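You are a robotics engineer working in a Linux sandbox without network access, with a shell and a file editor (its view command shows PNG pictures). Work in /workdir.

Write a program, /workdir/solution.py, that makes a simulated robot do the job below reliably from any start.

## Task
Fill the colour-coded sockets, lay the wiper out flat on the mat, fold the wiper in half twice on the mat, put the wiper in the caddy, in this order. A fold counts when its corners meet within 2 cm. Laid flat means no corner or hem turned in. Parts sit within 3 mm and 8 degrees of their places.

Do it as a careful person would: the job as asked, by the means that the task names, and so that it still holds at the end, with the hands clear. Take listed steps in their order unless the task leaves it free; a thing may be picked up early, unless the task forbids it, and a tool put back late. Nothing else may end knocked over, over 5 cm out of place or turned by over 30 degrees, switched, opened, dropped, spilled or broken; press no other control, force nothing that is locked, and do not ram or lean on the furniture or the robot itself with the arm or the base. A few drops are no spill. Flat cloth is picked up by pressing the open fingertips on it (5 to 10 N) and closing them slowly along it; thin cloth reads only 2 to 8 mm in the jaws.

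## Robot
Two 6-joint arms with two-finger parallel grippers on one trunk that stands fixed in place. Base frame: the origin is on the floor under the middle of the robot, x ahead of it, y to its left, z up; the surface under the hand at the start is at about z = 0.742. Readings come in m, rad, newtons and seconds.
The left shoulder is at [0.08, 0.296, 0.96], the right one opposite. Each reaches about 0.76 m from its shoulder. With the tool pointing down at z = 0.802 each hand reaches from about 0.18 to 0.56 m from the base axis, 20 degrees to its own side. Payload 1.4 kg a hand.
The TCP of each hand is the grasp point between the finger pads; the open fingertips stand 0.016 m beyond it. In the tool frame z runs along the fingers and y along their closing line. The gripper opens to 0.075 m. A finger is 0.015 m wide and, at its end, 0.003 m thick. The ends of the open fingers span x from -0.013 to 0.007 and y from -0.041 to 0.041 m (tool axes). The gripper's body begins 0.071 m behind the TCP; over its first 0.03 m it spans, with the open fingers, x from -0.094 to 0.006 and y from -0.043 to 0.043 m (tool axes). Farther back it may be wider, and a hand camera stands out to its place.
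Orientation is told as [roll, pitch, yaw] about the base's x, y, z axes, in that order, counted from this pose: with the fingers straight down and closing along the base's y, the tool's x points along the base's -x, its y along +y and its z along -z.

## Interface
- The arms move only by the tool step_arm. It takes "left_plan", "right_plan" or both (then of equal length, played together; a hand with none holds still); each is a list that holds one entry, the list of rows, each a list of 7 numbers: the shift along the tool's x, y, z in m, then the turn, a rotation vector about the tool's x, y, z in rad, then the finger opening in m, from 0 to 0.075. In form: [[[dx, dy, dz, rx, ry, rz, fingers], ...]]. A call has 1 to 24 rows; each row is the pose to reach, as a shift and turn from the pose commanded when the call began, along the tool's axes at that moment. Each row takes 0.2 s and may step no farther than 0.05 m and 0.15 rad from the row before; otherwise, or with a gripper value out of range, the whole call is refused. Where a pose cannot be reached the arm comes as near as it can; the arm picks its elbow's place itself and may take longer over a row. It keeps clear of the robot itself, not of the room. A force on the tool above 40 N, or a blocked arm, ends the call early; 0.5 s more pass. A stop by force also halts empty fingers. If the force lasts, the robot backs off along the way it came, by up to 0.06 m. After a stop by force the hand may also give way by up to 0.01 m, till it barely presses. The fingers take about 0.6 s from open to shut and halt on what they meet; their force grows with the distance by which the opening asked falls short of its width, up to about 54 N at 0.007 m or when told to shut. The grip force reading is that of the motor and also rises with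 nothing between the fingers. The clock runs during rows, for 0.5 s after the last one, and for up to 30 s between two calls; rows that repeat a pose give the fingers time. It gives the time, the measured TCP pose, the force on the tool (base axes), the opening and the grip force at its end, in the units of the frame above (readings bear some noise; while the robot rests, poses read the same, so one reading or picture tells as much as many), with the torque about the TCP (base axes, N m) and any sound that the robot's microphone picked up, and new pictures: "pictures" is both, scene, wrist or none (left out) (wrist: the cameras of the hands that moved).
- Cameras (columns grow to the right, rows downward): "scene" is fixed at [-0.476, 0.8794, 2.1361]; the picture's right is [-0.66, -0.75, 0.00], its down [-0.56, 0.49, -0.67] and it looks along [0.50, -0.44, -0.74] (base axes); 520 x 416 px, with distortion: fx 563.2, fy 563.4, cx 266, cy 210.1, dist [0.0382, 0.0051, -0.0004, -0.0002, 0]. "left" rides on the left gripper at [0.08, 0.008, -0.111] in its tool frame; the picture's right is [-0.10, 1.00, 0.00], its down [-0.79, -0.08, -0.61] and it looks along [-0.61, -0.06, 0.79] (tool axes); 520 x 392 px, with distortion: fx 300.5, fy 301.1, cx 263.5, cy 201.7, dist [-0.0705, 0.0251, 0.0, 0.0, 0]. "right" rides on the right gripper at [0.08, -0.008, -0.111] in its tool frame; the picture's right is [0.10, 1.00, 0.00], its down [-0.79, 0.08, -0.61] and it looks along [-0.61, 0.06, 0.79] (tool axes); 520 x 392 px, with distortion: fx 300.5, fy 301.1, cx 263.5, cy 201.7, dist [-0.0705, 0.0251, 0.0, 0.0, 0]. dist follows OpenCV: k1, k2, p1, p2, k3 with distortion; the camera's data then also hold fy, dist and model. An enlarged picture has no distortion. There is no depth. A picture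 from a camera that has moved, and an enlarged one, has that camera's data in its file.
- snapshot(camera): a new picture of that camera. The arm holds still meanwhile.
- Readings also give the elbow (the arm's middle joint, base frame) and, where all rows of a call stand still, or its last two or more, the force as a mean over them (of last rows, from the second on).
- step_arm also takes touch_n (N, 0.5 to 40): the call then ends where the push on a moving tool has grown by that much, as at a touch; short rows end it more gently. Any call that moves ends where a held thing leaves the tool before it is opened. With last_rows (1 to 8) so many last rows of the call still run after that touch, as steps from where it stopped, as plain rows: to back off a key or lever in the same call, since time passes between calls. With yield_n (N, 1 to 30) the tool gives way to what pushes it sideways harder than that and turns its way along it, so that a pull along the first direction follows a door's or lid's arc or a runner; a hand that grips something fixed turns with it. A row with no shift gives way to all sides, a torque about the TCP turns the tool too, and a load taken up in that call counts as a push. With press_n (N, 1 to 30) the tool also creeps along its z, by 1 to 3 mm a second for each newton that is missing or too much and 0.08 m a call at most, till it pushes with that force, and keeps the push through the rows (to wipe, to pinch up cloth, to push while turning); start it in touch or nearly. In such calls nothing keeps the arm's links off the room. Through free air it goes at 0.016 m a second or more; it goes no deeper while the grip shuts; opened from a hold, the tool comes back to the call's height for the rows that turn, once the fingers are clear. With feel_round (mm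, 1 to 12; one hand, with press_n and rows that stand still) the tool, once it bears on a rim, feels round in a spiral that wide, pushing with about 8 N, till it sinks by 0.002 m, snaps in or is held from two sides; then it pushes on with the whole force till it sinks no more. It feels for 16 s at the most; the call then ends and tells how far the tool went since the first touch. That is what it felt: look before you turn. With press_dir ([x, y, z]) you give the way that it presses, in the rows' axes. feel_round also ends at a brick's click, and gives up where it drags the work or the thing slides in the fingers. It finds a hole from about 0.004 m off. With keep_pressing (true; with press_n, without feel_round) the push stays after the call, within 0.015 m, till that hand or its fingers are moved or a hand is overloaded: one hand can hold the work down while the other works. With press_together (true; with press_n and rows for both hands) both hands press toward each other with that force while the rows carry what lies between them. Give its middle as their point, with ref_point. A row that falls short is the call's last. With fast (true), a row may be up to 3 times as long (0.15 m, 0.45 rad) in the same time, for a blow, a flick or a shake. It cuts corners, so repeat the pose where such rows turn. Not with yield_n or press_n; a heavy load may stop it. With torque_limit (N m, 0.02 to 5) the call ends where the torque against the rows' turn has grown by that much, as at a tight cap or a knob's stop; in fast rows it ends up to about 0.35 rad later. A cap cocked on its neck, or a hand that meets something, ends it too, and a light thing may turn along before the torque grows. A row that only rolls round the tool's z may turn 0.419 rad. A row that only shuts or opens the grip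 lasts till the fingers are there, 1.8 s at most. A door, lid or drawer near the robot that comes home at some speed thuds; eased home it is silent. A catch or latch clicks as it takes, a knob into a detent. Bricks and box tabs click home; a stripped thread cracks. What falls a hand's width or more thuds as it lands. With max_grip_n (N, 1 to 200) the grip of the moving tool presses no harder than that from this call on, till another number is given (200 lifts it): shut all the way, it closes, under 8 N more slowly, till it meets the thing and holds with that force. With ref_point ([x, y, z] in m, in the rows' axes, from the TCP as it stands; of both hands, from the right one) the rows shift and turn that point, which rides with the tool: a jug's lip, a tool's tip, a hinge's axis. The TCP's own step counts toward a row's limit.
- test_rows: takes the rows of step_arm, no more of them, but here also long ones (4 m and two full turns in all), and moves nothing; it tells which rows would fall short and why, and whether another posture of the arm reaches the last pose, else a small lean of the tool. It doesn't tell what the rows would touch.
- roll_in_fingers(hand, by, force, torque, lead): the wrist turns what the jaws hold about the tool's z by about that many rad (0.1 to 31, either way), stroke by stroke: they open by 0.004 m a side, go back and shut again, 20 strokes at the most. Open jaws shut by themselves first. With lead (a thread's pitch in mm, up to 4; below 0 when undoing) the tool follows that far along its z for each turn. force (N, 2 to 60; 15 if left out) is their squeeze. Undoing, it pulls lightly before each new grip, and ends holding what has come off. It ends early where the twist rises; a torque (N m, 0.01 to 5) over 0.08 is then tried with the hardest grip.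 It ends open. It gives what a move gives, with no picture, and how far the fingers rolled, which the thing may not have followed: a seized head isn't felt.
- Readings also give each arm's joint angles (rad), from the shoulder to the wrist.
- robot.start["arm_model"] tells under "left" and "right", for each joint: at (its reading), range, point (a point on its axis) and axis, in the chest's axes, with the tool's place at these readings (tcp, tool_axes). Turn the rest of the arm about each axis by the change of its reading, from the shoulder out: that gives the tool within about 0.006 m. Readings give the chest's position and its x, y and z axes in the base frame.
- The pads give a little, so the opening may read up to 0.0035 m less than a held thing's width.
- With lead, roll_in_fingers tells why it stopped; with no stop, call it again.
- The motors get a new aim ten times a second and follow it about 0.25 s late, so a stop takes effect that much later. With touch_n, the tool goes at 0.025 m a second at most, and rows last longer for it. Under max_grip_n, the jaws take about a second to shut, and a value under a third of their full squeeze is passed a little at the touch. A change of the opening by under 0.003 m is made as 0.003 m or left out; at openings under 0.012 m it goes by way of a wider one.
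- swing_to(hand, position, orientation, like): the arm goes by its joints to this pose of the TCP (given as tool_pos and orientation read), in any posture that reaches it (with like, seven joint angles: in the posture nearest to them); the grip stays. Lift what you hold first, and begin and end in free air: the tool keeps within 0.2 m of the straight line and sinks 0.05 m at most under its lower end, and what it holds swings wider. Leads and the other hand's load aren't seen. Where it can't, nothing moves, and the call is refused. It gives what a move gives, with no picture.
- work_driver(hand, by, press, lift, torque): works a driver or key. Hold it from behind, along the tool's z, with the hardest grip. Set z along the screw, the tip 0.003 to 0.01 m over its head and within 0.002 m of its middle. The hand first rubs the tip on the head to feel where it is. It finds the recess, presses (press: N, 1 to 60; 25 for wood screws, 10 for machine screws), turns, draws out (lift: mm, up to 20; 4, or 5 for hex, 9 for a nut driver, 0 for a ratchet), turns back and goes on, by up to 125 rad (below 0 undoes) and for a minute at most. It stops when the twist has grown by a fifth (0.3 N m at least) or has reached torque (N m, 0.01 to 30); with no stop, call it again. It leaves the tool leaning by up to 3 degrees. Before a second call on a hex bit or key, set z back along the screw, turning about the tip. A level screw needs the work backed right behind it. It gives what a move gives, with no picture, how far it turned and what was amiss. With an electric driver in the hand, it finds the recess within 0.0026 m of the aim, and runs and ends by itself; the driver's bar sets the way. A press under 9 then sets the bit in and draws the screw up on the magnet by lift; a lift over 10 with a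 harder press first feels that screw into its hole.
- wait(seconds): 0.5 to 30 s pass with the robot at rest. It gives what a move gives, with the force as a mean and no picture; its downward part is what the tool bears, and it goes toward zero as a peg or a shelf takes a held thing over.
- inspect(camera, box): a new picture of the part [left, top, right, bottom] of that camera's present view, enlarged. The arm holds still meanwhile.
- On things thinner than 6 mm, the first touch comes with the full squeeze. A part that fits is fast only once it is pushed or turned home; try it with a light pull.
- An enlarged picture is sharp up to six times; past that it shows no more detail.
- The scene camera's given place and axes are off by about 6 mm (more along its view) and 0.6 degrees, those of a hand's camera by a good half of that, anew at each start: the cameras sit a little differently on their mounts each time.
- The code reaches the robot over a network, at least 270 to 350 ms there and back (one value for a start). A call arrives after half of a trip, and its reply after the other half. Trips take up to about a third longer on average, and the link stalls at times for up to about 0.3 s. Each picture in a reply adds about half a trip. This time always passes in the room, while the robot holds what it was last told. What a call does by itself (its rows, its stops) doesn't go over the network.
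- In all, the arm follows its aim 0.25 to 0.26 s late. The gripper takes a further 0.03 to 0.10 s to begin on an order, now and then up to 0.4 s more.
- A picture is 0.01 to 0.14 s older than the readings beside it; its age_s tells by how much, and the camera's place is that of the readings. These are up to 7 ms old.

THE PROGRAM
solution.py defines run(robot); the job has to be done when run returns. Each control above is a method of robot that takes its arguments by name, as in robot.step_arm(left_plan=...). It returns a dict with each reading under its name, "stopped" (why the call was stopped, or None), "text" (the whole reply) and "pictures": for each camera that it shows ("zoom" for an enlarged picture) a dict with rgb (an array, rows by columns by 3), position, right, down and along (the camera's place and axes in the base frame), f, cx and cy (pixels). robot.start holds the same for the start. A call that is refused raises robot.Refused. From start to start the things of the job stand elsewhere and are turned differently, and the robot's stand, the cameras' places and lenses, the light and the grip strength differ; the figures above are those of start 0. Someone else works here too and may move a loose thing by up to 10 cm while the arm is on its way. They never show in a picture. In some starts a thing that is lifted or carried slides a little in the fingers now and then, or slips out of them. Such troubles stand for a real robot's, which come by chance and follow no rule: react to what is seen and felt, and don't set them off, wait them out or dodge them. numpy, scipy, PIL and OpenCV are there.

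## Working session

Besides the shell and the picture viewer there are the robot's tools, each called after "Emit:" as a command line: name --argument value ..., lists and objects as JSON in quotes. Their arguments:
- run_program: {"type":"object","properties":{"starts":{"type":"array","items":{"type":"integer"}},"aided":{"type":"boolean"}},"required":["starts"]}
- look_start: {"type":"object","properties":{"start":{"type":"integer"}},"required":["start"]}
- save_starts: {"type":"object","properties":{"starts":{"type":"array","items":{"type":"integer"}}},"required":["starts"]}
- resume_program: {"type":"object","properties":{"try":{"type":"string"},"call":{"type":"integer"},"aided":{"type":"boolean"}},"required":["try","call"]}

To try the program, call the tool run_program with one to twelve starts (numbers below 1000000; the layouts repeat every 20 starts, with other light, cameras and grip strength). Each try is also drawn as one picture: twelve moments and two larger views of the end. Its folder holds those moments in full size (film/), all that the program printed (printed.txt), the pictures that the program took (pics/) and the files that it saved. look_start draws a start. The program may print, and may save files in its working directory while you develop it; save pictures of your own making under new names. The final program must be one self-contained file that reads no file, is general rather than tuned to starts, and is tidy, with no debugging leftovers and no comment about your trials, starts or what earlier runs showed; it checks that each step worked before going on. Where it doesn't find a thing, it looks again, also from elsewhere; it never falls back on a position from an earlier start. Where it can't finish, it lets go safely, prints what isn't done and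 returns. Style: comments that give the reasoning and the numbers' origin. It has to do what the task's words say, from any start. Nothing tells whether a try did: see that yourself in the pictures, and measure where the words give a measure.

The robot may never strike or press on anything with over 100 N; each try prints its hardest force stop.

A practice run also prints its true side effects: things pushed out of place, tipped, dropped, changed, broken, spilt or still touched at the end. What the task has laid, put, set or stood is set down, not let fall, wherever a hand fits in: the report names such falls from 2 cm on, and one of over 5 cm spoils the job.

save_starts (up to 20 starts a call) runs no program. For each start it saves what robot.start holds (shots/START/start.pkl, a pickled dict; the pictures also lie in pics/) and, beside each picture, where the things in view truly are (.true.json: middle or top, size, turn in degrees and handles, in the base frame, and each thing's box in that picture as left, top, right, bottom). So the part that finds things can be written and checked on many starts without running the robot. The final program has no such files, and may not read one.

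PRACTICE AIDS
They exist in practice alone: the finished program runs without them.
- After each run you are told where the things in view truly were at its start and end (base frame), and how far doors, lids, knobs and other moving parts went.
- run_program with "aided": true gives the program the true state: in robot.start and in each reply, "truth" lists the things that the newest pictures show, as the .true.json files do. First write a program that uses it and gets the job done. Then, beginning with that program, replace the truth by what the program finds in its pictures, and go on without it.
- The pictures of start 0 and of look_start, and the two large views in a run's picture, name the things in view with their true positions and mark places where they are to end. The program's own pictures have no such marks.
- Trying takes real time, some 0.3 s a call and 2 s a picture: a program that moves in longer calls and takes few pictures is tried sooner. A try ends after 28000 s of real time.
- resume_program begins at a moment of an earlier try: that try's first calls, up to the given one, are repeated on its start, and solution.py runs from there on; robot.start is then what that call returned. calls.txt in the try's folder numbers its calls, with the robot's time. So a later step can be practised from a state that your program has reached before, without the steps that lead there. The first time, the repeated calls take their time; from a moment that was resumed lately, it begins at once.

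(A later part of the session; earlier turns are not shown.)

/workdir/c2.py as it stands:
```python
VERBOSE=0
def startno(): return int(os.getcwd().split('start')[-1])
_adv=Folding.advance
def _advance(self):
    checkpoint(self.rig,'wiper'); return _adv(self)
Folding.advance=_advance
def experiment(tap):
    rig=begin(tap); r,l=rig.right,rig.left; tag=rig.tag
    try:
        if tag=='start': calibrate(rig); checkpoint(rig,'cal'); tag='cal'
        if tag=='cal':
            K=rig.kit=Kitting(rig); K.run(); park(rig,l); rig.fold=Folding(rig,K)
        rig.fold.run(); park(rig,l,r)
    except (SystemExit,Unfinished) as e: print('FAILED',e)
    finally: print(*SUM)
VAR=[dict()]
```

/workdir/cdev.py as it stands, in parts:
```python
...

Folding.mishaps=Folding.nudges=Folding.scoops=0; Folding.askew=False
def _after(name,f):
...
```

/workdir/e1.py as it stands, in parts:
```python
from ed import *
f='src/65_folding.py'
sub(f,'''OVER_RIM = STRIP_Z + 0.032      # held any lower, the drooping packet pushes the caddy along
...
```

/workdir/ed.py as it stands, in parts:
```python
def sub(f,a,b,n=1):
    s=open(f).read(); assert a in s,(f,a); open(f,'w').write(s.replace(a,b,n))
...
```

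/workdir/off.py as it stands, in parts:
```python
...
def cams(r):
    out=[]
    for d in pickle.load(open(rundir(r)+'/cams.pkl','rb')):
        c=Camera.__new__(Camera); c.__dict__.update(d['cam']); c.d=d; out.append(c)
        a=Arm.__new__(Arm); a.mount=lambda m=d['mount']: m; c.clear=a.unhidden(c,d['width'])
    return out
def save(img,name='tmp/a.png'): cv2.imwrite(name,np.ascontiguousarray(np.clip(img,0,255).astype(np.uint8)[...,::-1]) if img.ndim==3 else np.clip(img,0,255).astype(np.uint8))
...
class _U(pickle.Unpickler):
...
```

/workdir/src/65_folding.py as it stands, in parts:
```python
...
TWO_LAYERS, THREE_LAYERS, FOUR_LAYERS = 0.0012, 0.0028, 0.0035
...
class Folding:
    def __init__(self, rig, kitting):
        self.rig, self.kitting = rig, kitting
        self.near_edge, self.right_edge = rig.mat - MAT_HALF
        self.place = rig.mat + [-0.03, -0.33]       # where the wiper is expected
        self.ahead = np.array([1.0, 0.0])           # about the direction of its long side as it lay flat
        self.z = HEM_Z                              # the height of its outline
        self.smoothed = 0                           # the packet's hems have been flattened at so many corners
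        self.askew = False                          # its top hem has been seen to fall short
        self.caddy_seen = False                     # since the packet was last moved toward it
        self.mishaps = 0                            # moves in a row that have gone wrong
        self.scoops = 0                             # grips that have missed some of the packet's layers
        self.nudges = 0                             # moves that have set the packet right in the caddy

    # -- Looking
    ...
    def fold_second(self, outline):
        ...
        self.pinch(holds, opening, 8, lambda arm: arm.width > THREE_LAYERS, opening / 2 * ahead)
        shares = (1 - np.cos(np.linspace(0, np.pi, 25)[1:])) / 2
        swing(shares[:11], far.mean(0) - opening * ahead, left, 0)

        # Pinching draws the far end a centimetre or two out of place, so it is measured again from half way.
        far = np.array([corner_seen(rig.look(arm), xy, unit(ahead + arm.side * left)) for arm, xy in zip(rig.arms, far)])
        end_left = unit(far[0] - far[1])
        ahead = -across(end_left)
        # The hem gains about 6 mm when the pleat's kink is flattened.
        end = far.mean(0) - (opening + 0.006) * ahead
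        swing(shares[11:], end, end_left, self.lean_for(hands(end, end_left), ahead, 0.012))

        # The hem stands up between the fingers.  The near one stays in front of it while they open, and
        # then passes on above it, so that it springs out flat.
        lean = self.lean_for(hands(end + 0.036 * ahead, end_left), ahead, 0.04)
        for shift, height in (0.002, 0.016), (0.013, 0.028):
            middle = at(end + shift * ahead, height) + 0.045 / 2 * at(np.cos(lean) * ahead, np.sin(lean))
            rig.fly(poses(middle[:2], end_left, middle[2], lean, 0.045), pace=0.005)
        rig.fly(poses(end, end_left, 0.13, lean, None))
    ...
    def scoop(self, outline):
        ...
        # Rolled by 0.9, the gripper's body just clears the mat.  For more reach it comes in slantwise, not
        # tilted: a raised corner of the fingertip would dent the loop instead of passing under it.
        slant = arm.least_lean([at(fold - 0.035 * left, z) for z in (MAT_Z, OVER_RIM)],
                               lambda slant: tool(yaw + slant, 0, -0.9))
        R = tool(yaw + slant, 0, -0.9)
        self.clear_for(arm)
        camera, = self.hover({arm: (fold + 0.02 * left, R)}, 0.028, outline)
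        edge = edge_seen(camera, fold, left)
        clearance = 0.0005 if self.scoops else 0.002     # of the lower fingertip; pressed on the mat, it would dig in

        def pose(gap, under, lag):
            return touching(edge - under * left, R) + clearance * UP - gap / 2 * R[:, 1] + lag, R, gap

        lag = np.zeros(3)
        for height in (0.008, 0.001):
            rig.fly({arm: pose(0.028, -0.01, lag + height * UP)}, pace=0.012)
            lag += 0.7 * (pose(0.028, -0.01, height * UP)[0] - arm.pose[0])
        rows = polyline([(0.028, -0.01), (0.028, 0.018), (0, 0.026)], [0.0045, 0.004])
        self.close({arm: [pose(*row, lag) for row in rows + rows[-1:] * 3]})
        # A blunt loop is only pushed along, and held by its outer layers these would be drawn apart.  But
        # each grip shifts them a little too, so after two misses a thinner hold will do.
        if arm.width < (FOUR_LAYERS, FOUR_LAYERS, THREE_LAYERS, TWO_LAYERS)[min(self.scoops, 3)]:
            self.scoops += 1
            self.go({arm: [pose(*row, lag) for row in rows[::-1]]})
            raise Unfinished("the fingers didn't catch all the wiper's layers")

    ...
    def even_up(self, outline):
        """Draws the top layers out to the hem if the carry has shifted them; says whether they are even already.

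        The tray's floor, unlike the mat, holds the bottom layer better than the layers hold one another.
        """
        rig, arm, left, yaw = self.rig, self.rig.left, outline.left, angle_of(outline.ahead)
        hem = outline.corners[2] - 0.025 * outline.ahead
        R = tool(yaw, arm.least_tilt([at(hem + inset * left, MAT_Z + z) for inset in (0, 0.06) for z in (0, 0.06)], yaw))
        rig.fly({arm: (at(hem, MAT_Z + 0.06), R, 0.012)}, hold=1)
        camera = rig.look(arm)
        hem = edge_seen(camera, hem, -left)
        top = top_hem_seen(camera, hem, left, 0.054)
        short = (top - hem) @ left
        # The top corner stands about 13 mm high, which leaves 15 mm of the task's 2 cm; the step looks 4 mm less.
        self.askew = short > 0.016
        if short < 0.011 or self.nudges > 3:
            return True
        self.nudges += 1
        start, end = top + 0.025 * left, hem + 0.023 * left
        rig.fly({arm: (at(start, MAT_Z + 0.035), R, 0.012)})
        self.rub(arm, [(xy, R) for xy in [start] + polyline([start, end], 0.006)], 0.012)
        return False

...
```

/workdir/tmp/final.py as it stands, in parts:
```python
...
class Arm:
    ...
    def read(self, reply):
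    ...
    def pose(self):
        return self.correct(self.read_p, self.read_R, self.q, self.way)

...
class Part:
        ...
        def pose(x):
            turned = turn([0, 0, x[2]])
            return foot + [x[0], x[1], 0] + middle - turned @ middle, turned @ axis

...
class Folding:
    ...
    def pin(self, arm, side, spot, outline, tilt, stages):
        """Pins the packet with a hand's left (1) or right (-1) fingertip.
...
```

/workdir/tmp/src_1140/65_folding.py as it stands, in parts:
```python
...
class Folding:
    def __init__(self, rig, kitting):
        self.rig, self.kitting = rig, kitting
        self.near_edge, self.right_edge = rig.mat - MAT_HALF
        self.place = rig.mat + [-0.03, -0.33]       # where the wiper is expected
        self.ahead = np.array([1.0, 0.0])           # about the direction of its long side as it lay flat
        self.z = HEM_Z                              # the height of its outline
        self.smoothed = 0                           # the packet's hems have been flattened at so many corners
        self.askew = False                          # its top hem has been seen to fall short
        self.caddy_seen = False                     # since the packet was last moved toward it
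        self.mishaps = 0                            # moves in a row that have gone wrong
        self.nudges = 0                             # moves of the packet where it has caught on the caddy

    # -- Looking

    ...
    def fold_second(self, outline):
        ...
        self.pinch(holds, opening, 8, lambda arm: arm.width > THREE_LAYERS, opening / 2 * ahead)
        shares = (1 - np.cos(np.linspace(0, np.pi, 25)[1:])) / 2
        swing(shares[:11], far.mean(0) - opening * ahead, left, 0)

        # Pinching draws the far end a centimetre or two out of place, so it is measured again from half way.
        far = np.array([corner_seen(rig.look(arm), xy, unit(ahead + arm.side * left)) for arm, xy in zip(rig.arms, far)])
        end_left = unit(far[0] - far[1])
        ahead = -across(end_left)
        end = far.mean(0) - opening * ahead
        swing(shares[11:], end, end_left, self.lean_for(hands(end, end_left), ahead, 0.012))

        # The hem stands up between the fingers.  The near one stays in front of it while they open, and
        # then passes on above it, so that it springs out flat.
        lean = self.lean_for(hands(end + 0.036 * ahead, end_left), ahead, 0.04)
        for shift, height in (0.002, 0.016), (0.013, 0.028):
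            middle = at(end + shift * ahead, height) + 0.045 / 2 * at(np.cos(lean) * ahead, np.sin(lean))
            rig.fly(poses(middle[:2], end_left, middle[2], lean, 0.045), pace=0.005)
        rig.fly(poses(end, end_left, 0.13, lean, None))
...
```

Emit:
run_program --starts '[63,65,67,70,72,73,75,77,79,80,88,98]' --aided true

```text
start 63: the program ran to its end; ended at 638 s after 410 calls; force stops 0; side effects: none; picture: runs/186_start63/film.png
truly, at the start (base frame, m): oil dropper middle [0.399, 0.446, 0.782], turned 173.0 degrees; tip brush middle [0.348, 0.194, 0.776], turned 4.0 degrees; green gauge middle [0.309, 0.132, 0.773], turned 69.0 degrees; red gauge middle [0.306, 0.184, 0.773], turned 43.0 degrees; wax stick middle [0.375, 0.376, 0.771], turned 80.0 degrees; wiper middle [0.464, -0.507, 0.741], its own corners [[0.256, -0.465, 0.739], [0.374, -0.699, 0.745], [0.678, -0.553, 0.741], [0.549, -0.306, 0.743]], 99% lying open; mat top [0.52, -0.12, 0.742], turned -90.0 degrees; caddy top [0.588, 0.225, 0.744], turned -90.0 degrees; caddy middle [0.56, 0.225, 0.752], turned -90.0 degrees
truly, at the end (base frame, m): oil dropper middle [0.428, 0.304, 0.786], turned -159.0 degrees; tip brush middle [0.428, 0.264, 0.78], turned 34.0 degrees; green gauge middle [0.427, 0.225, 0.776], turned 43.0 degrees; red gauge middle [0.428, 0.184, 0.776], turned 92.0 degrees; wax stick middle [0.428, 0.145, 0.774], turned 75.0 degrees; wiper middle [0.565, 0.214, 0.75], its own corners [[0.637, 0.147, 0.759], [0.64, 0.143, 0.745], [0.639, 0.145, 0.747], [0.636, 0.138, 0.761]], 26% lying open; mat top [0.52, -0.12, 0.742], turned -90.0 degrees; caddy top [0.588, 0.225, 0.744], turned -90.0 degrees; caddy middle [0.56, 0.225, 0.752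], turned -90.0 degrees
truly, parts that move: spares box lid flap turns from 90 (shut) to 0 (open) degrees: 0 at the start, 0 to 0 on the way, 0 at the end
trying again: the fingers didn't catch all the wiper's layers
F8 F2 F2 F4 [2.0,2.0] S9 S8 S8 [4.0,4.0] P40(1,3,2|-11,-1,19|-36,-3,18) P38(1,3,2|-10,-1,19|-33,-2,18) h10 P17(1,2,2|-4,-2,16|-10,-1,14) h7 P17 P17 cad0 P22(-2,1,1|-11,-2,16|-17,-1,14) scoop4.3 cad0 P38(-17,-1,2|-24,-3,15|-35,-4,15) h32 P17(-2,-1,2|5,-3,16|-4,-4,14) h10

start 65: the program ran to its end; ended at 559 s after 366 calls; force stops 0; side effects: none; picture: runs/186_start65/film.png
truly, at the start (base frame, m): oil dropper middle [0.352, 0.379, 0.782], turned -99.0 degrees; tip brush middle [0.363, 0.277, 0.776], turned -134.0 degrees; green gauge middle [0.36, 0.222, 0.773], turned -116.0 degrees; red gauge middle [0.427, 0.397, 0.773], turned 33.0 degrees; wax stick middle [0.338, 0.131, 0.771], turned -56.0 degrees; wiper middle [0.518, -0.472, 0.742], its own corners [[0.388, -0.305, 0.745], [0.323, -0.563, 0.742], [0.651, -0.646, 0.741], [0.714, -0.375, 0.741]], 99% lying open; mat top [0.52, -0.12, 0.742], turned -90.0 degrees; caddy top [0.588, 0.225, 0.744], turned -90.0 degrees; caddy middle [0.56, 0.225, 0.752], turned -90.0 degrees
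truly, at the end (base frame, m): oil dropper middle [0.428, 0.304, 0.786], turned -71.0 degrees; tip brush middle [0.428, 0.264, 0.78], turned -115.0 degrees; green gauge middle [0.428, 0.224, 0.776], turned -73.0 degrees; red gauge middle [0.428, 0.184, 0.776], turned 64.0 degrees; wax stick middle [0.427, 0.145, 0.774], turned -61.0 degrees; wiper middle [0.561, 0.222, 0.747], its own corners [[0.637, 0.16, 0.758], [0.639, 0.152, 0.745], [0.64, 0.15, 0.747], [0.637, 0.153, 0.759]], 26% lying open; mat top [0.52, -0.12, 0.742], turned -90.0 degrees; caddy top [0.588, 0.225, 0.744], turned -90.0 degrees; caddy middle [0.56, 0.225, 0.752], turned -90.0 degrees
truly, parts that move: spares box lid flap turns from 90 (shut) to 0 (open) degrees: 0 at the start, 0 to 0 on the way, 0 at the end
F8 F2 F3 F4 [1.8,1.8] S9 S9 S8 [3.9,3.7] P27(1,2,2|-10,-4,19|-15,-13,19) P27 h6 P16(1,2,2|-0,-3,13|-1,-9,13) h10 P15 P15 scoop8.3 cad0 P15(2,1,2|-1,-2,14|-8,-2,13) h10

start 67: the program ran to its end; ended at 529 s after 335 calls; force stops 0; side effects: none; picture: runs/186_start67/film.png
truly, at the start (base frame, m): oil dropper middle [0.282, 0.323, 0.782], turned -111.0 degrees; tip brush middle [0.286, 0.163, 0.776], turned -98.0 degrees; green gauge middle [0.31, 0.366, 0.773], turned 90.0 degrees; red gauge middle [0.308, 0.251, 0.773], turned -119.0 degrees; wax stick middle [0.287, 0.109, 0.771], turned -105.0 degrees; wiper middle [0.437, -0.412, 0.742], its own corners [[0.281, -0.269, 0.744], [0.26, -0.535, 0.742], [0.597, -0.562, 0.741], [0.614, -0.284, 0.743]], 99% lying open; mat top [0.47, -0.12, 0.742], turned -90.0 degrees; caddy top [0.538, 0.225, 0.744], turned -90.0 degrees; caddy middle [0.51, 0.225, 0.752], turned -90.0 degrees
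truly, at the end (base frame, m): oil dropper middle [0.378, 0.305, 0.786], turned -82.0 degrees; tip brush middle [0.379, 0.264, 0.78], turned -78.0 degrees; green gauge middle [0.377, 0.225, 0.776], turned 67.0 degrees; red gauge middle [0.378, 0.184, 0.776], turned -88.0 degrees; wax stick middle [0.377, 0.144, 0.774], turned -57.0 degrees; wiper middle [0.513, 0.228, 0.748], its own corners [[0.592, 0.164, 0.754], [0.594, 0.164, 0.745], [0.596, 0.163, 0.747], [0.593, 0.16, 0.753]], 25% lying open; mat top [0.47, -0.12, 0.742], turned -90.0 degrees; caddy top [0.538, 0.225, 0.744], turned -90.0 degrees; caddy middle [0.51, 0.225, 0.752], turned -90.0 degrees
F8 F3 [2.3,2.6] S8 S7 [3.6,3.9] P20(0,3,2|0,-2,16|-6,-7,18) P20 h4 P12(0,2,2|8,-2,6|5,-7,8) h-1 P10 P9(0,2,2|7,-2,6|4,-4,7) scoop3.9 cad0 P9(1,2,2|4,-1,8|0,-2,9) h5

start 70: the program ran to its end; ended at 913 s after 554 calls; force stops 0; side effects: none; picture: runs/186_start70/film.png
truly, at the start (base frame, m): oil dropper middle [0.346, 0.283, 0.782], turned 48.0 degrees; tip brush middle [0.376, 0.43, 0.776], turned 112.0 degrees; green gauge middle [0.365, 0.346, 0.773], turned -150.0 degrees; red gauge middle [0.318, 0.193, 0.773], turned -92.0 degrees; wax stick middle [0.323, 0.389, 0.771], turned -105.0 degrees; wiper middle [0.448, -0.496, 0.741], its own corners [[0.249, -0.444, 0.72], [0.351, -0.688, 0.742], [0.66, -0.551, 0.741], [0.542, -0.299, 0.743]], 99% lying open; mat top [0.52, -0.12, 0.742], turned -90.0 degrees; caddy top [0.588, 0.225, 0.744], turned -90.0 degrees; caddy middle [0.56, 0.225, 0.752], turned -90.0 degrees
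truly, at the end (base frame, m): oil dropper middle [0.428, 0.305, 0.786], turned 76.0 degrees; tip brush middle [0.428, 0.264, 0.78], turned 132.0 degrees; green gauge middle [0.428, 0.224, 0.776], turned -163.0 degrees; red gauge middle [0.428, 0.184, 0.776], turned -62.0 degrees; wax stick middle [0.427, 0.145, 0.774], turned -111.0 degrees; wiper middle [0.569, 0.209, 0.749], its own corners [[0.645, 0.14, 0.759], [0.642, 0.155, 0.745], [0.645, 0.134, 0.745], [0.64, 0.124, 0.757]], 27% lying open; caddy top [0.588, 0.225, 0.744], turned -90.0 degrees; caddy middle [0.56, 0.225, 0.752], turned -90.0 degrees
trying again: the fingers didn't catch all the wiper's layers
trying again: the fingers didn't catch all the wiper's layers
trying again: the fingers didn't catch all the wiper's layers
trying again: the wiper won't lie within the tray
trying again: the wiper won't lie within the tray
trying again: the wiper won't lie within the tray
trying again: the wiper won't lie within the tray
trying again: the wiper won't lie within the tray
FAILED the wiper won't lie within the tray
F8 F2 F2 F3 [2.4,2.4] S8 S8 S8 [4.8,3.6] P37(1,2,2|-11,-4,20|-33,-3,17) P36 h10 P16(0,2,2|-3,-3,15|-10,0,13) h10 P16 P16 cad0 P16 cad0 P17 P17 cad0 P21(-0,2,2|-4,-2,15|-17,1,12) P21 scoop2.8 cad0 P25(-2,2,1|-7,-2,15|-22,3,12) h19 P17(-1,2,1|6,-2,15|-9,2,14) h14 P19(3,2,2|11,-2,15|-4,2,14) h15 P23(10,3,1|19,-1,13|3,3,14) h15 P33(21,5,0|31,1,12|15,4,14) P33 P33 P33 P33 P33

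start 72: the program ran to its end; ended at 789 s after 503 calls; force stops 0; side effects: none; picture: runs/186_start72/film.png
truly, at the start (base frame, m): oil dropper middle [0.37, 0.428, 0.782], turned -7.0 degrees; tip brush middle [0.31, 0.383, 0.776], turned -170.0 degrees; green gauge middle [0.318, 0.448, 0.773], turned -103.0 degrees; red gauge middle [0.246, 0.38, 0.773], turned 104.0 degrees; wax stick middle [0.295, 0.314, 0.771], turned -47.0 degrees; wiper middle [0.513, -0.455, 0.741], its own corners [[0.334, -0.343, 0.742], [0.362, -0.609, 0.742], [0.698, -0.572, 0.741], [0.663, -0.296, 0.741]], 99% lying open; mat top [0.47, -0.07, 0.742], turned -90.0 degrees; caddy top [0.538, 0.275, 0.744], turned -90.0 degrees; caddy middle [0.51, 0.275, 0.752], turned -90.0 degrees
truly, at the end (base frame, m): oil dropper middle [0.378, 0.354, 0.786], turned 21.0 degrees; tip brush middle [0.378, 0.314, 0.78], turned -143.0 degrees; green gauge middle [0.378, 0.274, 0.776], turned -80.0 degrees; red gauge middle [0.378, 0.234, 0.776], turned 153.0 degrees; wax stick middle [0.378, 0.194, 0.774], turned -41.0 degrees; wiper middle [0.517, 0.256, 0.749], its own corners [[0.587, 0.187, 0.763], [0.59, 0.196, 0.745], [0.588, 0.172, 0.745], [0.588, 0.178, 0.76]], 27% lying open; mat top [0.47, -0.07, 0.742], turned -90.0 degrees; caddy top [0.538, 0.275, 0.744], turned -90.0 degrees; caddy middle [0.51, 0.275, 0.752], turned -90.0 degrees
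truly, parts that move: spares box lid flap turns from 90 (shut) to 0 (open) degrees: 0 at the start, 0 to 0 on the way, 0 at the end
trying again: the fingers didn't catch all the wiper's layers
F8 F3 [32.8,2.7] F6 F7 F7 [2.0,2.0] S8 S9 S9 [3.8,4.0] P35(-3,7,1|-17,6,19|-29,-2,19) P32(-3,6,1|-16,5,18|-25,-2,19) h16 h15 h14 P24(-3,7,1|-11,7,16|-17,1,16) h6 P24 P24 cad0 P28(-6,6,1|-16,6,16|-23,1,16) scoop7.7 cad0 P38(-15,6,1|-23,4,16|-34,-1,16) h31 P27(15,3,0|7,2,16|-7,-1,15) h17 P28(22,2,0|15,1,15|0,-2,17) h16 P24(24,2,0|18,1,15|9,-1,18) h9

start 73: the program ran to its end; ended at 754 s after 488 calls; force stops 0; side effects: none; picture: runs/186_start73/film.png
truly, at the start (base frame, m): oil dropper middle [0.348, 0.388, 0.782], turned -39.0 degrees; tip brush middle [0.267, 0.164, 0.776], turned 2.0 degrees; green gauge middle [0.259, 0.267, 0.773], turned -45.0 degrees; red gauge middle [0.194, 0.119, 0.773], turned 40.0 degrees; wax stick middle [0.236, 0.429, 0.771], turned -58.0 degrees; wiper middle [0.437, -0.477, 0.742], its own corners [[0.231, -0.427, 0.742], [0.342, -0.67, 0.742], [0.649, -0.529, 0.741], [0.529, -0.279, 0.743]], 99% lying open; mat top [0.42, -0.12, 0.742], turned -90.0 degrees; caddy top [0.488, 0.225, 0.744], turned -90.0 degrees; caddy middle [0.46, 0.225, 0.752], turned -90.0 degrees
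truly, at the end (base frame, m): oil dropper middle [0.327, 0.304, 0.786], turned -10.0 degrees; tip brush middle [0.328, 0.264, 0.78], turned -26.0 degrees; green gauge middle [0.328, 0.224, 0.776], turned -69.0 degrees; red gauge middle [0.328, 0.184, 0.776], turned 95.0 degrees; wax stick middle [0.328, 0.144, 0.774], turned -61.0 degrees; wiper middle [0.476, 0.217, 0.748], its own corners [[0.548, 0.143, 0.761], [0.549, 0.157, 0.745], [0.557, 0.156, 0.747], [0.548, 0.132, 0.753]], 28% lying open; mat top [0.42, -0.12, 0.742], turned -90.0 degrees; caddy top [0.488, 0.225, 0.744], turned -90.0 degrees; caddy middle [0.46, 0.225, 0.752], turned -90.0 degrees
truly, parts that move: spares box lid flap turns from 90 (shut) to 0 (open) degrees: 0 at the start, 0 to 0 on the way, 0 at the end
trying again: a move was cut short: a row fell short
F8 F3 F2 F4 [2.0,2.0] S8 S8 S8 [3.6,3.6] P38(-5,10,1|-7,3,17|-34,0,18) P37 h14 h14 h1 P21(-4,9,1|2,4,13|-14,2,16) h3 P20 P20(-5,10,1|2,4,13|-11,3,16) scoop3.9 cad0 P32(-6,11,1|-6,5,14|-26,5,17) h20 P18(-1,9,1|9,4,14|-7,4,16) h15 P22(0,9,2|20,3,9|3,1,18) h16 P26(0,8,2|25,1,8|14,0,16) h9

start 75: the program ran to its end; ended at 767 s after 471 calls; force stops 0; side effects: none; picture: runs/186_start75/film.png
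truly, at the start (base frame, m): oil dropper middle [0.399, 0.428, 0.782], turned 24.0 degrees; tip brush middle [0.332, 0.428, 0.776], turned -46.0 degrees; green gauge middle [0.31, 0.304, 0.773], turned -88.0 degrees; red gauge middle [0.305, 0.19, 0.773], turned -80.0 degrees; wax stick middle [0.262, 0.303, 0.771], turned 6.0 degrees; wiper middle [0.42, -0.393, 0.742], its own corners [[0.221, -0.321, 0.742], [0.305, -0.575, 0.742], [0.626, -0.468, 0.741], [0.533, -0.206, 0.743]], 99% lying open; mat top [0.47, -0.07, 0.742], turned -90.0 degrees; caddy top [0.538, 0.275, 0.744], turned -90.0 degrees; caddy middle [0.51, 0.275, 0.752], turned -90.0 degrees
truly, at the end (base frame, m): oil dropper middle [0.377, 0.355, 0.786], turned 53.0 degrees; tip brush middle [0.377, 0.314, 0.78], turned -5.0 degrees; green gauge middle [0.377, 0.274, 0.776], turned -101.0 degrees; red gauge middle [0.378, 0.234, 0.776], turned -52.0 degrees; wax stick middle [0.378, 0.194, 0.774], turned 24.0 degrees; wiper middle [0.517, 0.265, 0.749], its own corners [[0.589, 0.196, 0.758], [0.597, 0.205, 0.745], [0.595, 0.185, 0.745], [0.588, 0.195, 0.757]], 27% lying open; mat top [0.47, -0.07, 0.742], turned -90.0 degrees; caddy top [0.538, 0.275, 0.744], turned -90.0 degrees; caddy middle [0.51, 0.275, 0.752], turned -90.0 degrees
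truly, parts that move: spares box lid flap turns from 90 (shut) to 0 (open) degrees: 0 at the start, 0 to 0 on the way, 0 at the end
trying again: the fingers didn't catch all the wiper's layers
trying again: the fingers didn't catch all the wiper's layers
F8 F2 F3 [1.9,1.9] S10 S9 [3.4,7.3] P26(1,3,2|-14,-1,18|-21,-2,16) P26 h15 h14 h13 P14(1,2,2|-3,-1,13|-11,-0,8) h13 P14 P15 cad0 P19(1,2,2|-10,-1,14|-17,0,8) cad0 P23(1,2,2|-14,-6,15|-20,-3,8) P23 scoop3.3 cad0 P27(-0,2,2|-19,-7,13|-25,-4,8) h26 P23(15,1,0|-1,-8,13|-2,-7,14) h18 P20(19,-1,0|9,-8,14|9,-7,15) h11 P20 h11

start 77: the program ran to its end; ended at 830 s after 507 calls; force stops 0; side effects: none; picture: runs/186_start77/film.png
truly, at the start (base frame, m): oil dropper middle [0.29, 0.194, 0.782], turned 59.0 degrees; tip brush middle [0.414, 0.497, 0.776], turned -77.0 degrees; green gauge middle [0.292, 0.372, 0.773], turned -7.0 degrees; red gauge middle [0.49, 0.452, 0.773], turned -22.0 degrees; wax stick middle [0.254, 0.414, 0.771], turned 46.0 degrees; wiper middle [0.43, -0.436, 0.741], its own corners [[0.224, -0.386, 0.742], [0.335, -0.629, 0.742], [0.642, -0.489, 0.741], [0.522, -0.238, 0.743]], 99% lying open; mat top [0.47, -0.07, 0.742], turned -90.0 degrees; caddy top [0.538, 0.275, 0.744], turned -90.0 degrees; caddy middle [0.51, 0.275, 0.752], turned -90.0 degrees
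truly, at the end (base frame, m): oil dropper middle [0.378, 0.355, 0.786], turned 88.0 degrees; tip brush middle [0.378, 0.314, 0.78], turned -66.0 degrees; green gauge middle [0.378, 0.274, 0.776], turned 22.0 degrees; red gauge middle [0.378, 0.234, 0.776], turned -5.0 degrees; wax stick middle [0.378, 0.194, 0.774], turned 29.0 degrees; wiper middle [0.52, 0.268, 0.748], its own corners [[0.594, 0.201, 0.762], [0.599, 0.21, 0.745], [0.596, 0.191, 0.745], [0.593, 0.198, 0.759]], 26% lying open; mat top [0.47, -0.07, 0.742], turned -90.0 degrees; caddy top [0.538, 0.275, 0.744], turned -90.0 degrees; caddy middle [0.51, 0.275, 0.752], turned -90.0 degrees
truly, parts that move: spares box lid flap turns from 90 (shut) to 0 (open) degrees: 0 at the start, 0 to 0 on the way, 0 at the end
trying again: the fingers didn't catch all the wiper's layers
trying again: the fingers didn't catch all the wiper's layers
F8 F2 F2 F3 [1.9,1.9] S8 S8 S8 [5.3,3.7] P29(1,3,2|-10,-1,17|-20,-7,20) P27 h12 P20(2,3,2|-4,-2,14|-12,-5,15) h11 P20 P20 cad0 P24(2,2,2|-9,-2,14|-17,-3,15) P24 cad0 P25 P25(1,2,2|-11,-2,14|-20,-3,15) scoop3.4 cad0 P33(1,3,2|-24,-3,14|-29,-3,15) h28 P27(16,1,0|-3,-3,14|-5,-3,16) h18 P20(19,-2,0|12,-5,14|9,-4,17) h6

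start 79: the program ran to its end; ended at 816 s after 494 calls; force stops 0; side effects: none; picture: runs/186_start79/film.png
truly, at the start (base frame, m): oil dropper middle [0.256, 0.283, 0.782], turned -114.0 degrees; tip brush middle [0.244, 0.187, 0.776], turned -59.0 degrees; green gauge middle [0.306, 0.443, 0.773], turned 87.0 degrees; red gauge middle [0.252, 0.375, 0.773], turned 92.0 degrees; wax stick middle [0.229, 0.452, 0.771], turned 92.0 degrees; wiper middle [0.401, -0.454, 0.741], its own corners [[0.279, -0.281, 0.742], [0.202, -0.537, 0.742], [0.527, -0.633, 0.741], [0.601, -0.365, 0.741]], 99% lying open; mat top [0.42, -0.07, 0.742], turned -90.0 degrees; caddy top [0.488, 0.275, 0.744], turned -90.0 degrees; caddy middle [0.46, 0.275, 0.752], turned -90.0 degrees
truly, at the end (base frame, m): oil dropper middle [0.371, 0.344, 0.786], turned -80.0 degrees; tip brush middle [0.375, 0.305, 0.78], turned -25.0 degrees; green gauge middle [0.378, 0.264, 0.776], turned 69.0 degrees; red gauge middle [0.381, 0.224, 0.776], turned -177.0 degrees; wax stick middle [0.384, 0.184, 0.774], turned 92.0 degrees; wiper middle [0.515, 0.243, 0.748], its own corners [[0.593, 0.184, 0.761], [0.595, 0.181, 0.745], [0.594, 0.178, 0.745], [0.591, 0.182, 0.762]], 26% lying open; mat top [0.42, -0.07, 0.742], turned -90.0 degrees; caddy top [0.538, 0.277, 0.744], turned -86.0 degrees; caddy middle [0.51, 0.275, 0.752], turned -86.0 degrees
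truly, parts that move: spares box lid flap turns from 90 (shut) to 0 (open) degrees: 0 at the start, 0 to 0 on the way, 0 at the end
trying again: the caddy is no longer where it was
trying again: the fingers didn't catch all the wiper's layers
F8 F4 [33.1,2.3] F5 F5 F6 [2.6,2.3] S4 S4 S4 [3.9,3.9] P29(1,4,2|-12,-1,18|-20,-5,20) P27 h10 P14(1,3,2|-4,-0,12|-7,-3,12) h10 P13 P14 cad0 P19(0,3,2|-11,-1,12|-15,-1,12) scoop3.6 cad0 P30(0,3,2|-23,-1,13|-27,0,12) h28 P18(3,-1,0|-1,-4,17|-3,-2,16) h7

start 80: the program ran to its end; ended at 628 s after 415 calls; force stops 0; side effects: none; picture: runs/186_start80/film.png
truly, at the start (base frame, m): oil dropper middle [0.234, 0.334, 0.782], turned 131.0 degrees; tip brush middle [0.233, 0.413, 0.776], turned 118.0 degrees; green gauge middle [0.215, 0.179, 0.773], turned -56.0 degrees; red gauge middle [0.249, 0.243, 0.773], turned -59.0 degrees; wax stick middle [0.323, 0.478, 0.771], turned -139.0 degrees; wiper middle [0.451, -0.362, 0.742], its own corners [[0.273, -0.248, 0.744], [0.298, -0.513, 0.742], [0.634, -0.481, 0.741], [0.603, -0.205, 0.743]], 99% lying open; mat top [0.42, -0.07, 0.742], turned -90.0 degrees; caddy top [0.488, 0.275, 0.744], turned -90.0 degrees; caddy middle [0.46, 0.275, 0.752], turned -90.0 degrees
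truly, at the end (base frame, m): oil dropper middle [0.328, 0.355, 0.786], turned 159.0 degrees; tip brush middle [0.328, 0.315, 0.78], turned 138.0 degrees; green gauge middle [0.327, 0.275, 0.776], turned -79.0 degrees; red gauge middle [0.327, 0.234, 0.776], turned -30.0 degrees; wax stick middle [0.328, 0.194, 0.774], turned -144.0 degrees; wiper middle [0.475, 0.272, 0.748], its own corners [[0.549, 0.202, 0.759], [0.552, 0.214, 0.745], [0.561, 0.211, 0.747], [0.546, 0.187, 0.753]], 28% lying open; mat top [0.42, -0.07, 0.742], turned -90.0 degrees; caddy top [0.488, 0.275, 0.744], turned -90.0 degrees; caddy middle [0.46, 0.275, 0.752], turned -90.0 degrees
F8 F3 [2.0,2.0] S9 S8 S8 [3.7,3.7] P41(-8,13,0|-7,1,17|-37,-0,18) P39(-7,12,1|-6,1,17|-34,-0,18) h17 h17 h16 P21(-7,12,1|0,0,14|-14,1,15) h6 P20 P20 scoop3.7 cad0 P24(-11,12,1|-6,1,15|-20,4,13) h17 P21(-5,11,1|6,-1,15|-7,2,13) h14 P20(-2,9,1|9,-1,14|-4,1,14) h13 P25(0,9,2|20,-3,12|5,-1,15) h14 P29(2,9,2|27,-4,8|12,-2,14) h14

start 88: the program ran to its end; ended at 633 s after 391 calls; force stops 0; side effects: none; picture: runs/186_start88/film.png
truly, at the start (base frame, m): oil dropper middle [0.349, 0.432, 0.782], turned 120.0 degrees; tip brush middle [0.327, 0.147, 0.776], turned -83.0 degrees; green gauge middle [0.431, 0.418, 0.773], turned 163.0 degrees; red gauge middle [0.324, 0.371, 0.773], turned 39.0 degrees; wax stick middle [0.345, 0.293, 0.771], turned -27.0 degrees; wiper middle [0.506, -0.387, 0.742], its own corners [[0.34, -0.255, 0.744], [0.339, -0.522, 0.742], [0.676, -0.524, 0.741], [0.674, -0.246, 0.743]], 99% lying open; mat top [0.52, -0.12, 0.742], turned -90.0 degrees; caddy top [0.588, 0.225, 0.744], turned -90.0 degrees; caddy middle [0.56, 0.225, 0.752], turned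 -90.0 degrees
truly, at the end (base frame, m): oil dropper middle [0.428, 0.304, 0.786], turned 149.0 degrees; tip brush middle [0.429, 0.264, 0.78], turned -63.0 degrees; green gauge middle [0.427, 0.224, 0.776], turned 148.0 degrees; red gauge middle [0.428, 0.184, 0.776], turned 93.0 degrees; wax stick middle [0.427, 0.144, 0.774], turned -33.0 degrees; wiper middle [0.561, 0.204, 0.748], its own corners [[0.627, 0.131, 0.76], [0.634, 0.136, 0.745], [0.631, 0.122, 0.745], [0.628, 0.128, 0.76]], 27% lying open; mat top [0.52, -0.12, 0.742], turned -90.0 degrees; caddy top [0.588, 0.225, 0.744], turned -90.0 degrees; caddy middle [0.56, 0.225, 0.752], turned -90.0 degrees
truly, parts that move: spares box lid flap turns from 90 (shut) to 0 (open) degrees: 0 at the start, 0 to 0 on the way, 0 at the end
trying again: the fingers didn't catch all the wiper's layers
F8 F3 [2.0,2.0] S9 S8 S9 [3.7,3.7] P27(2,3,2|-9,-1,18|-16,-9,19) P26 h7 P18(2,3,2|-3,-2,15|-7,-5,15) h10 P18 P18 cad0 P21(2,2,2|-8,-2,15|-13,-5,15) scoop3.7 cad0 P33(1,2,2|-19,-6,15|-29,-6,15) h28 P25(14,0,1|-2,-7,15|-5,-7,15) h14 P18(14,-1,0|9,-5,15|6,-6,15) h3

start 98: the program ran to its end; ended at 833 s after 515 calls; force stops 0; side effects: none; picture: runs/186_start98/film.png
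truly, at the start (base frame, m): oil dropper middle [0.517, 0.487, 0.782], turned 81.0 degrees; tip brush middle [0.409, 0.236, 0.776], turned 48.0 degrees; green gauge middle [0.445, 0.529, 0.773], turned 105.0 degrees; red gauge middle [0.455, 0.569, 0.773], turned 98.0 degrees; wax stick middle [0.373, 0.411, 0.771], turned -160.0 degrees; wiper middle [0.511, -0.372, 0.741], its own corners [[0.396, -0.195, 0.744], [0.309, -0.448, 0.739], [0.629, -0.556, 0.741], [0.714, -0.291, 0.741]], 99% lying open; mat top [0.57, -0.02, 0.742], turned -90.0 degrees; caddy top [0.638, 0.325, 0.744], turned -90.0 degrees; caddy middle [0.61, 0.325, 0.752], turned -90.0 degrees
truly, at the end (base frame, m): oil dropper middle [0.478, 0.405, 0.786], turned 180.0 degrees; tip brush middle [0.478, 0.366, 0.78], turned 68.0 degrees; green gauge middle [0.478, 0.324, 0.776], turned 89.0 degrees; red gauge middle [0.478, 0.285, 0.776], turned 58.0 degrees; wax stick middle [0.478, 0.245, 0.774], turned -166.0 degrees; wiper middle [0.61, 0.338, 0.749], its own corners [[0.696, 0.285, 0.752], [0.684, 0.276, 0.745], [0.698, 0.28, 0.745], [0.689, 0.275, 0.761]], 27% lying open; mat top [0.57, -0.02, 0.742], turned -90.0 degrees; caddy top [0.638, 0.325, 0.744], turned -90.0 degrees; caddy middle [0.61, 0.325, 0.752], turned -90.0 degrees
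truly, parts that move: spares box lid flap turns from 90 (shut) to 0 (open) degrees: 0 at the start, 0 to 0 on the way, 0 at the end
trying again: the fingers didn't catch a clean pleat
trying again: the fingers didn't catch a clean pleat
trying again: the fingers didn't catch all the wiper's layers
trying again: the fingers didn't catch all the wiper's layers
F8 F2 F4 F4 [2.0,2.0] S8 S8 S8 S8 S7 S8 [3.0,3.7] P28(-12,16,0|-11,3,16|-23,6,14) P26 h11 P21(-11,14,0|-5,3,16|-16,8,7) h-6 P21 P21 cad0 P23(-11,15,0|-6,3,16|-20,10,6) cad0 P25(-11,15,0|-8,3,16|-22,10,6) scoop3.5 cad0 P30(-13,16,0|-14,7,16|-26,14,5) h19 P19(-3,14,0|0,5,16|-10,12,7) h11 P19 h11
```

```bash
cd /workdir && cat > t59.py <<'E'
from off import *
import off as O, os
fs=sorted(glob.glob('tmp/states/*.pkl'))[-1100:]
rigs={}
for f in fs:
    try: r=O._U(open(f,'rb')).load()[0]
    except Exception as e: continue
    if r.mat is not None: rigs[tuple(r.mat.round(6))]=r
rows=[]
for d in sorted(sum([glob.glob(f'runs/{r}*') for r in sys.argv[1:]],[])):
    T=[(int(l.split()[0]),l.split()[1],np.array(eval([x for x in l.split() if x.startswith('[[')][0]),float),l) for l in open(d+'/trace.txt') if 'CP' not in l]
    S=[t for t in T if 'folds1' in t[3]]; Pk=[t for t in T if 'folds2' in t[3]]; Fl=[t for t in T if t[1]=='flattened']
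    if not Pk or len(Fl)<2: continue
    mat=pickle.load(open(d+'/cams.pkl','rb'))[-1]['mat']; rig=rigs.get(tuple(mat.round(6)))
    if rig is None: print(d,'no rig'); continue
    L=pickle.load(open(d+'/log.pkl','rb')); pin=[t for t in T if t[1]=='pinched'][-1]; n=pin[0]
    P={}
    for i in range(S[-1][0]+1,Pk[0][0]):
        name,k,o=L[i]
        if name=='step_arm' and 'left_plan' in k and 'right_plan' in k:
            for a in rig.arms: a.read(o)
            P[i]=[a.pose[0]*1e3 for a in rig.arms],k['left_plan'][0][-1][6],len(k['left_plan'][0])
    before=[i for i in P if i<n]; after=[i for i in P if i>n]
    press=[i for i in before if P[i][1]>0.039][-1]; shut=before[-1]; sw=[i for i in after if P[i][1]==0][-1]; rel=[i for i in after if i>sw]
    W0=S[-1][2]; W1=Pk[0][2]; E=Fl[1][2][[2,3,0]]-Fl[1][2][1]; D=W1[[2,3,0]]-W1[1]
    near=W0[3,0]; far=W1[2,0]
    A=[P[press][0][k][0]+20-near for k in (0,1)]; As=[P[shut][0][k][0]-near for k in (0,1)]
    B=[far-P[sw][0][k][0] for k in (0,1)]; Bz=[P[sw][0][k][2]-742 for k in (0,1)]; C=[far-P[rel[0]][0][k][0] for k in (0,1)]
    row=np.r_[A,As,B,Bz,C,pin[2][2,0]-W0[2,0],W1[2,0]-pin[2][2,0],pin[2][3,2],-D[1,0],E[1,1],E[2,1]]
    rows.append(row); print(d[5:],' '.join(f'{v:4.0f}' for v in row))
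np.save('tmp/f2.npy',rows)
E
echo "            A_l A_r As_l As_r B_l B_r Bz_l Bz_r C_l C_r farmv1 farmv2 hemz P0_3 flat3 flat4"; python t59.py 183 184 185 186
```

```text
            A_l A_r As_l As_r B_l B_r Bz_l Bz_r C_l C_r farmv1 farmv2 hemz P0_3 flat3 flat4
183_start38   31   16   29   19   56   69   20   17   36   48   -3   13    5    7   -1    4
183_start41   32   20   30   21   50   57   20   17   30   37   -9    9    7    2   -8    2
183_start44   32   26   30   26   42   42   16   18   20   22  -10    1    8    7   -1    4
183_start47   33   25   31   23   55   61   21   18   31   39   -8   12    6   12    2    5
183_start48   31   24   29   22   50   51   20   18   30   30   -7    8    6   -5  -13   -9
183_start49   32   19   28   19   49   52   17   17   29   30   -7    4    8    3   -9   -5
183_start51   31   25   28   26   43   46   20   18   23   23   -5    0    6    6   -7    1
183_start54   32   28   32   26   36   39   18   16   15   15   -5    0    4    8   -1    3
183_start60   33   27   29   26   38   43   20   18   16   21   -5    0    5   -0   -9   -6
183_start62   31   24   30   23   40   44   18   19   19   24   -8    1    5   -2  -13  -11
183_start66   32   25   28   25   47   43   19   17   22   23   -9    2    5    4   -6    0
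183_start76   32   18   29   16   46   56   19   18   23   36   -5    4    6    9    2    8
184_start40   33   26   29   26   39   36   20   19   17   15   -9    1    5   -4  -12   -8
184_start47   34   20   26   25   58   65   19   18   38   44   -8   17    5   10    0    2
184_start61   31   22   29   24   40   47   19   18   22   26  -10    0    7    5   -5   -2
184_start64   31   26   31   24   46   41   13   17   21   18   -7    0    9   20    6    8
184_start68   33   23   29   24   57   61   19   17   35   37   -9   14    5    9   -1    3
184_start69   35   24   28   24   39   39   20   19   19   19   -9    0    8   -8  -15  -10
184_start71   32   26   30   27   40   39   19   17   17   17   -7    0    6   -3  -12   -5
184_start74   32   27   27   27   36   29   19   19   10    6  -18    1    6   -0   -7    3
184_start78   30   20   28   20   54   64   20   18   34   44   -6   12    6    9    1    4
184_start82   32   23   31   24   42   48   19   18   24   30   -5    3    4    4   -6   -2
184_start86   35   25   29   25   47   50   20   18   25   29   -7    7    7   -2  -10   -3
184_start96   33   23   29   23   55   57   19   18   32   38   -8   13    6   -5  -12   -8
185_start24   31   25   27   22   48   45   13   19   22   22  -11    3    6    8   -1    0
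185_start27   32   20   30   20   59   68   22   19   46   47  -10   22    7   -9  -16  -10
185_start28   33   23   30   21   49   51   19   18   27   30   -5    4    7    5   -3    1
185_start35   33   28   31   25   39   38   19   17   18   17  -10    0    8    5   -5    4
185_start38   31   18   31   19   51   63   20   17   31   40   -4   10   10   10   -2    0
185_start40   34   28   29   28   39   38   19   18   17   15   -8    0    4   -5  -14   -9
185_start42   32   25   31   25   41   45   20   18   20   23   -7    1    6   -2  -10   -7
185_start53   35   27   31   26   50   48   18   18   30   27   -8   12    6    3   -8   -1
185_start54   31   26   30   25   38   38   19   18   16   16   -9    0    4    4   -5   -2
185_start64   32   25   28   25   46   43   14   18   22   23  -11    3    7    2   -5   -1
185_start68   34   23   32   24   49   56   19   16   27   35   -7    6    5    9   -1    3
185_start78   30   17   28   17   55   67   20   18   35   46   -7   12    6    9   -1    3
186_start63   32   28   31   26   56   59   22   19   37   38  -10   10    8   11    4   10
186_start65   33   25   30   26   55   60   19   17   33   36  -10    8    6   10    0    2
186_start67   32   20   28   21   61   69   18   18   42   48  -10   14    5   -0   -8   -5
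186_start70   32   22   29   25   54   57   18   17   32   35   -9    6    9   11    3   10
186_start72   32   27   30   27   46   40   17   17   24   18  -14    2    7   17   12   18
186_start73   34   27   30   26   39   32   19   18   17   10  -17    0    6    7   -1   12
186_start75   35   26   31   24   46   49   17   16   23   26   -8    0    5   14    4   12
186_start77   34   26   27   26   50   48   19   17   27   24   -8    0    7   10    3   12
186_start79   31   24   28   27   44   50   22   18   23   28   -4    0    6   12    3    6
186_start80   33   29   32   28   37   32   19   18   15    9  -16    0    7    7    0   14
186_start88   34   23   30   22   56   62   18   18   37   40   -7   10    6    9    3    7
186_start98   29   19   26   20   43   48   19   18   22   27  -12    7   12   11    5   17
```

```bash
cd /workdir && python - <<'E'
import numpy as np, itertools
np.set_printoptions(linewidth=200,suppress=True,precision=2)
R=np.load('tmp/f2.npy'); N='A_l A_r As_l As_r B_l B_r Bz_l Bz_r C_l C_r mv1 mv2 hemz P03 flat3 flat4'.split()
X={n:R[:,i] for i,n in enumerate(N)}
X['Bl0']=X['B_l']-X['mv2']; X['Br0']=X['B_r']-X['mv2']; X['bias']=(np.arange(len(R))>=36)*6.
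y=X.pop('flat3'); X.pop('P03'); X.pop('flat4')
for k in (1,2,3,4):
    res=[]
    for c in itertools.combinations(X,k):
        A=np.c_[np.ones(len(y)),np.array([X[n] for n in c]).T]; b=np.linalg.lstsq(A,y,rcond=None)[0]; res.append((np.std(y-A@b),c,b))
    for r in sorted(res,key=lambda r:r[0])[:3]: print(round(r[0],1),r[1],r[2])
print(y.std(), np.sort(y[:36]), np.sort(y[36:]))
E
```

```text
5.2 ('bias',) [-5.78  1.35]
5.6 ('Bl0',) [-38.18   0.82]
5.9 ('Bz_r',) [49.73 -3.02]
4.9 ('Bz_l', 'bias') [13.38 -1.02  1.39]
4.9 ('Bz_r', 'bias') [37.   -2.41  1.25]
5.0 ('Bl0', 'bias') [-25.29   0.48   1.08]
4.6 ('Bz_l', 'Br0', 'bias') [ 5.78 -1.23  0.26  1.32]
4.6 ('Bz_l', 'Bz_r', 'bias') [50.66 -0.93 -2.19  1.29]
4.6 ('A_l', 'Bz_r', 'bias') [83.17 -1.24 -2.75  1.28]
4.3 ('A_l', 'Bz_l', 'Bz_r', 'bias') [93.05 -1.16 -0.87 -2.53  1.31]
4.4 ('B_r', 'Bz_l', 'C_l', 'bias') [ 6.1   0.57 -1.31 -0.62  1.58]
4.4 ('Bz_l', 'Bz_r', 'Br0', 'bias') [37.18 -1.12 -1.76  0.21  1.26]
6.289872812704562 [-16. -15. -14. -13. -13. -12. -12. -12. -10. -10.  -9.  -9.  -8.  -8.  -7.  -7.  -6.  -6.  -5.  -5.  -5.  -5.  -3.  -2.  -1.  -1.  -1.  -1.  -1.  -1.  -1.   0.   1.   2.   2.   6.] [-8. -1.  0.  0.  3.  3.  3.  3.  4.  4.  5. 12.]
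```

```bash
cd /workdir && python - <<'E'
from ed import *
f='src/65_folding.py'
sub(f,'''        # The hem gains about 6 mm when the pleat's kink is flattened.
        end = far.mean(0) - (opening + 0.006) * ahead
''','''        end = far.mean(0) - opening * ahead
''')
sub(f,'''        self.nudges = 0                             # moves that have set the packet right in the caddy
''','''        self.nudges = 0                             # moves of the packet where it has caught on the caddy
        self.pulls = 0                              # pulls at its top layer in the tray
''')
sub(f,'clearance = 0.0005 if self.scoops else 0.002 ','clearance = 0 if self.scoops else 0.001 ')
sub(f,'''        # A blunt loop is only pushed along, and held by its outer layers these would be drawn apart.  But
        # each grip shifts them a little too, so after two misses a thinner hold will do.
        if arm.width < (FOUR_LAYERS, FOUR_LAYERS, THREE_LAYERS, TWO_LAYERS)[min(self.scoops, 3)]:''','''        # Of a blunt loop the fingers may catch only the outer layer, which the carry then draws askew.  But
        # each grip shifts it a little too, so after two misses that has to do.
        if arm.width < (THREE_LAYERS if self.scoops < 2 else TWO_LAYERS):''')
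sub(f,'''        self.askew = short > 0.016
        if short < 0.011 or self.nudges > 3:
            return True
        self.nudges += 1
        start, end = top + 0.025 * left, hem + 0.023 * left
''','''        self.askew = short > 0.018
        if short < 0.012 or self.pulls and not self.askew or self.pulls == 3:
            return True
        self.pulls += 1
        start, end = top + 0.025 * left, hem + 0.029 * left     # drawn all the way, it would take the others along
''')
sub('cdev.py','Folding.scoops=0','Folding.scoops=Folding.pulls=0')
E
./mk.sh cdev.py c2.py; python - <<'E'
import pickle
L=pickle.load(open('/workdir/runs/186_start73/log.pkl','rb'))
for i,(n,k,o) in enumerate(L):
    if n=='step_arm' and 'short' in o['text']: print(i,o['text'][:400],o['left_tool_pos'],o['right_tool_pos'],list(k))
E
grep -n CP runs/186_start73/trace.txt | tr '\n' ' '
```

```text
85 time_s: 119.7
left_tool_pos: [0.1875, 0.111, 0.8065]
left_orientation: [-0.038, 0.033, 0.435]
left_ft_force: [-0.5, -0.3, 0.4]
left_torque: [0.02, 0.03, 0.02]
left_finger_gap: 0.0395
left_grasp_force: 0.0
left_joint angles: [0.763, 0.126, 0.0, 2.463, 0.529, 1.525, 1.199]
left_elbow: [0.098, 0.263, 1.2219]
left hand out of reach, approached as far as the arm can: row 1 (row 1: the arm would meet th [0.1875, 0.111, 0.8065] [0.266, -0.4162, 0.9468] ['left_plan', 'pictures']
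1:CP cal 42 2:CP wiper 208 4:CP wiper 223 6:CP wiper 238 8:CP wiper 253 11:CP wiper 277 13:CP wiper 297 15:CP wiper 312 18:CP wiper 335 20:CP wiper 347 23:CP wiper 381 26:CP wiper 401 28:CP wiper 419 31:CP wiper 435 33:CP wiper 454 35:CP wiper 467 37:CP wiper 480 
```

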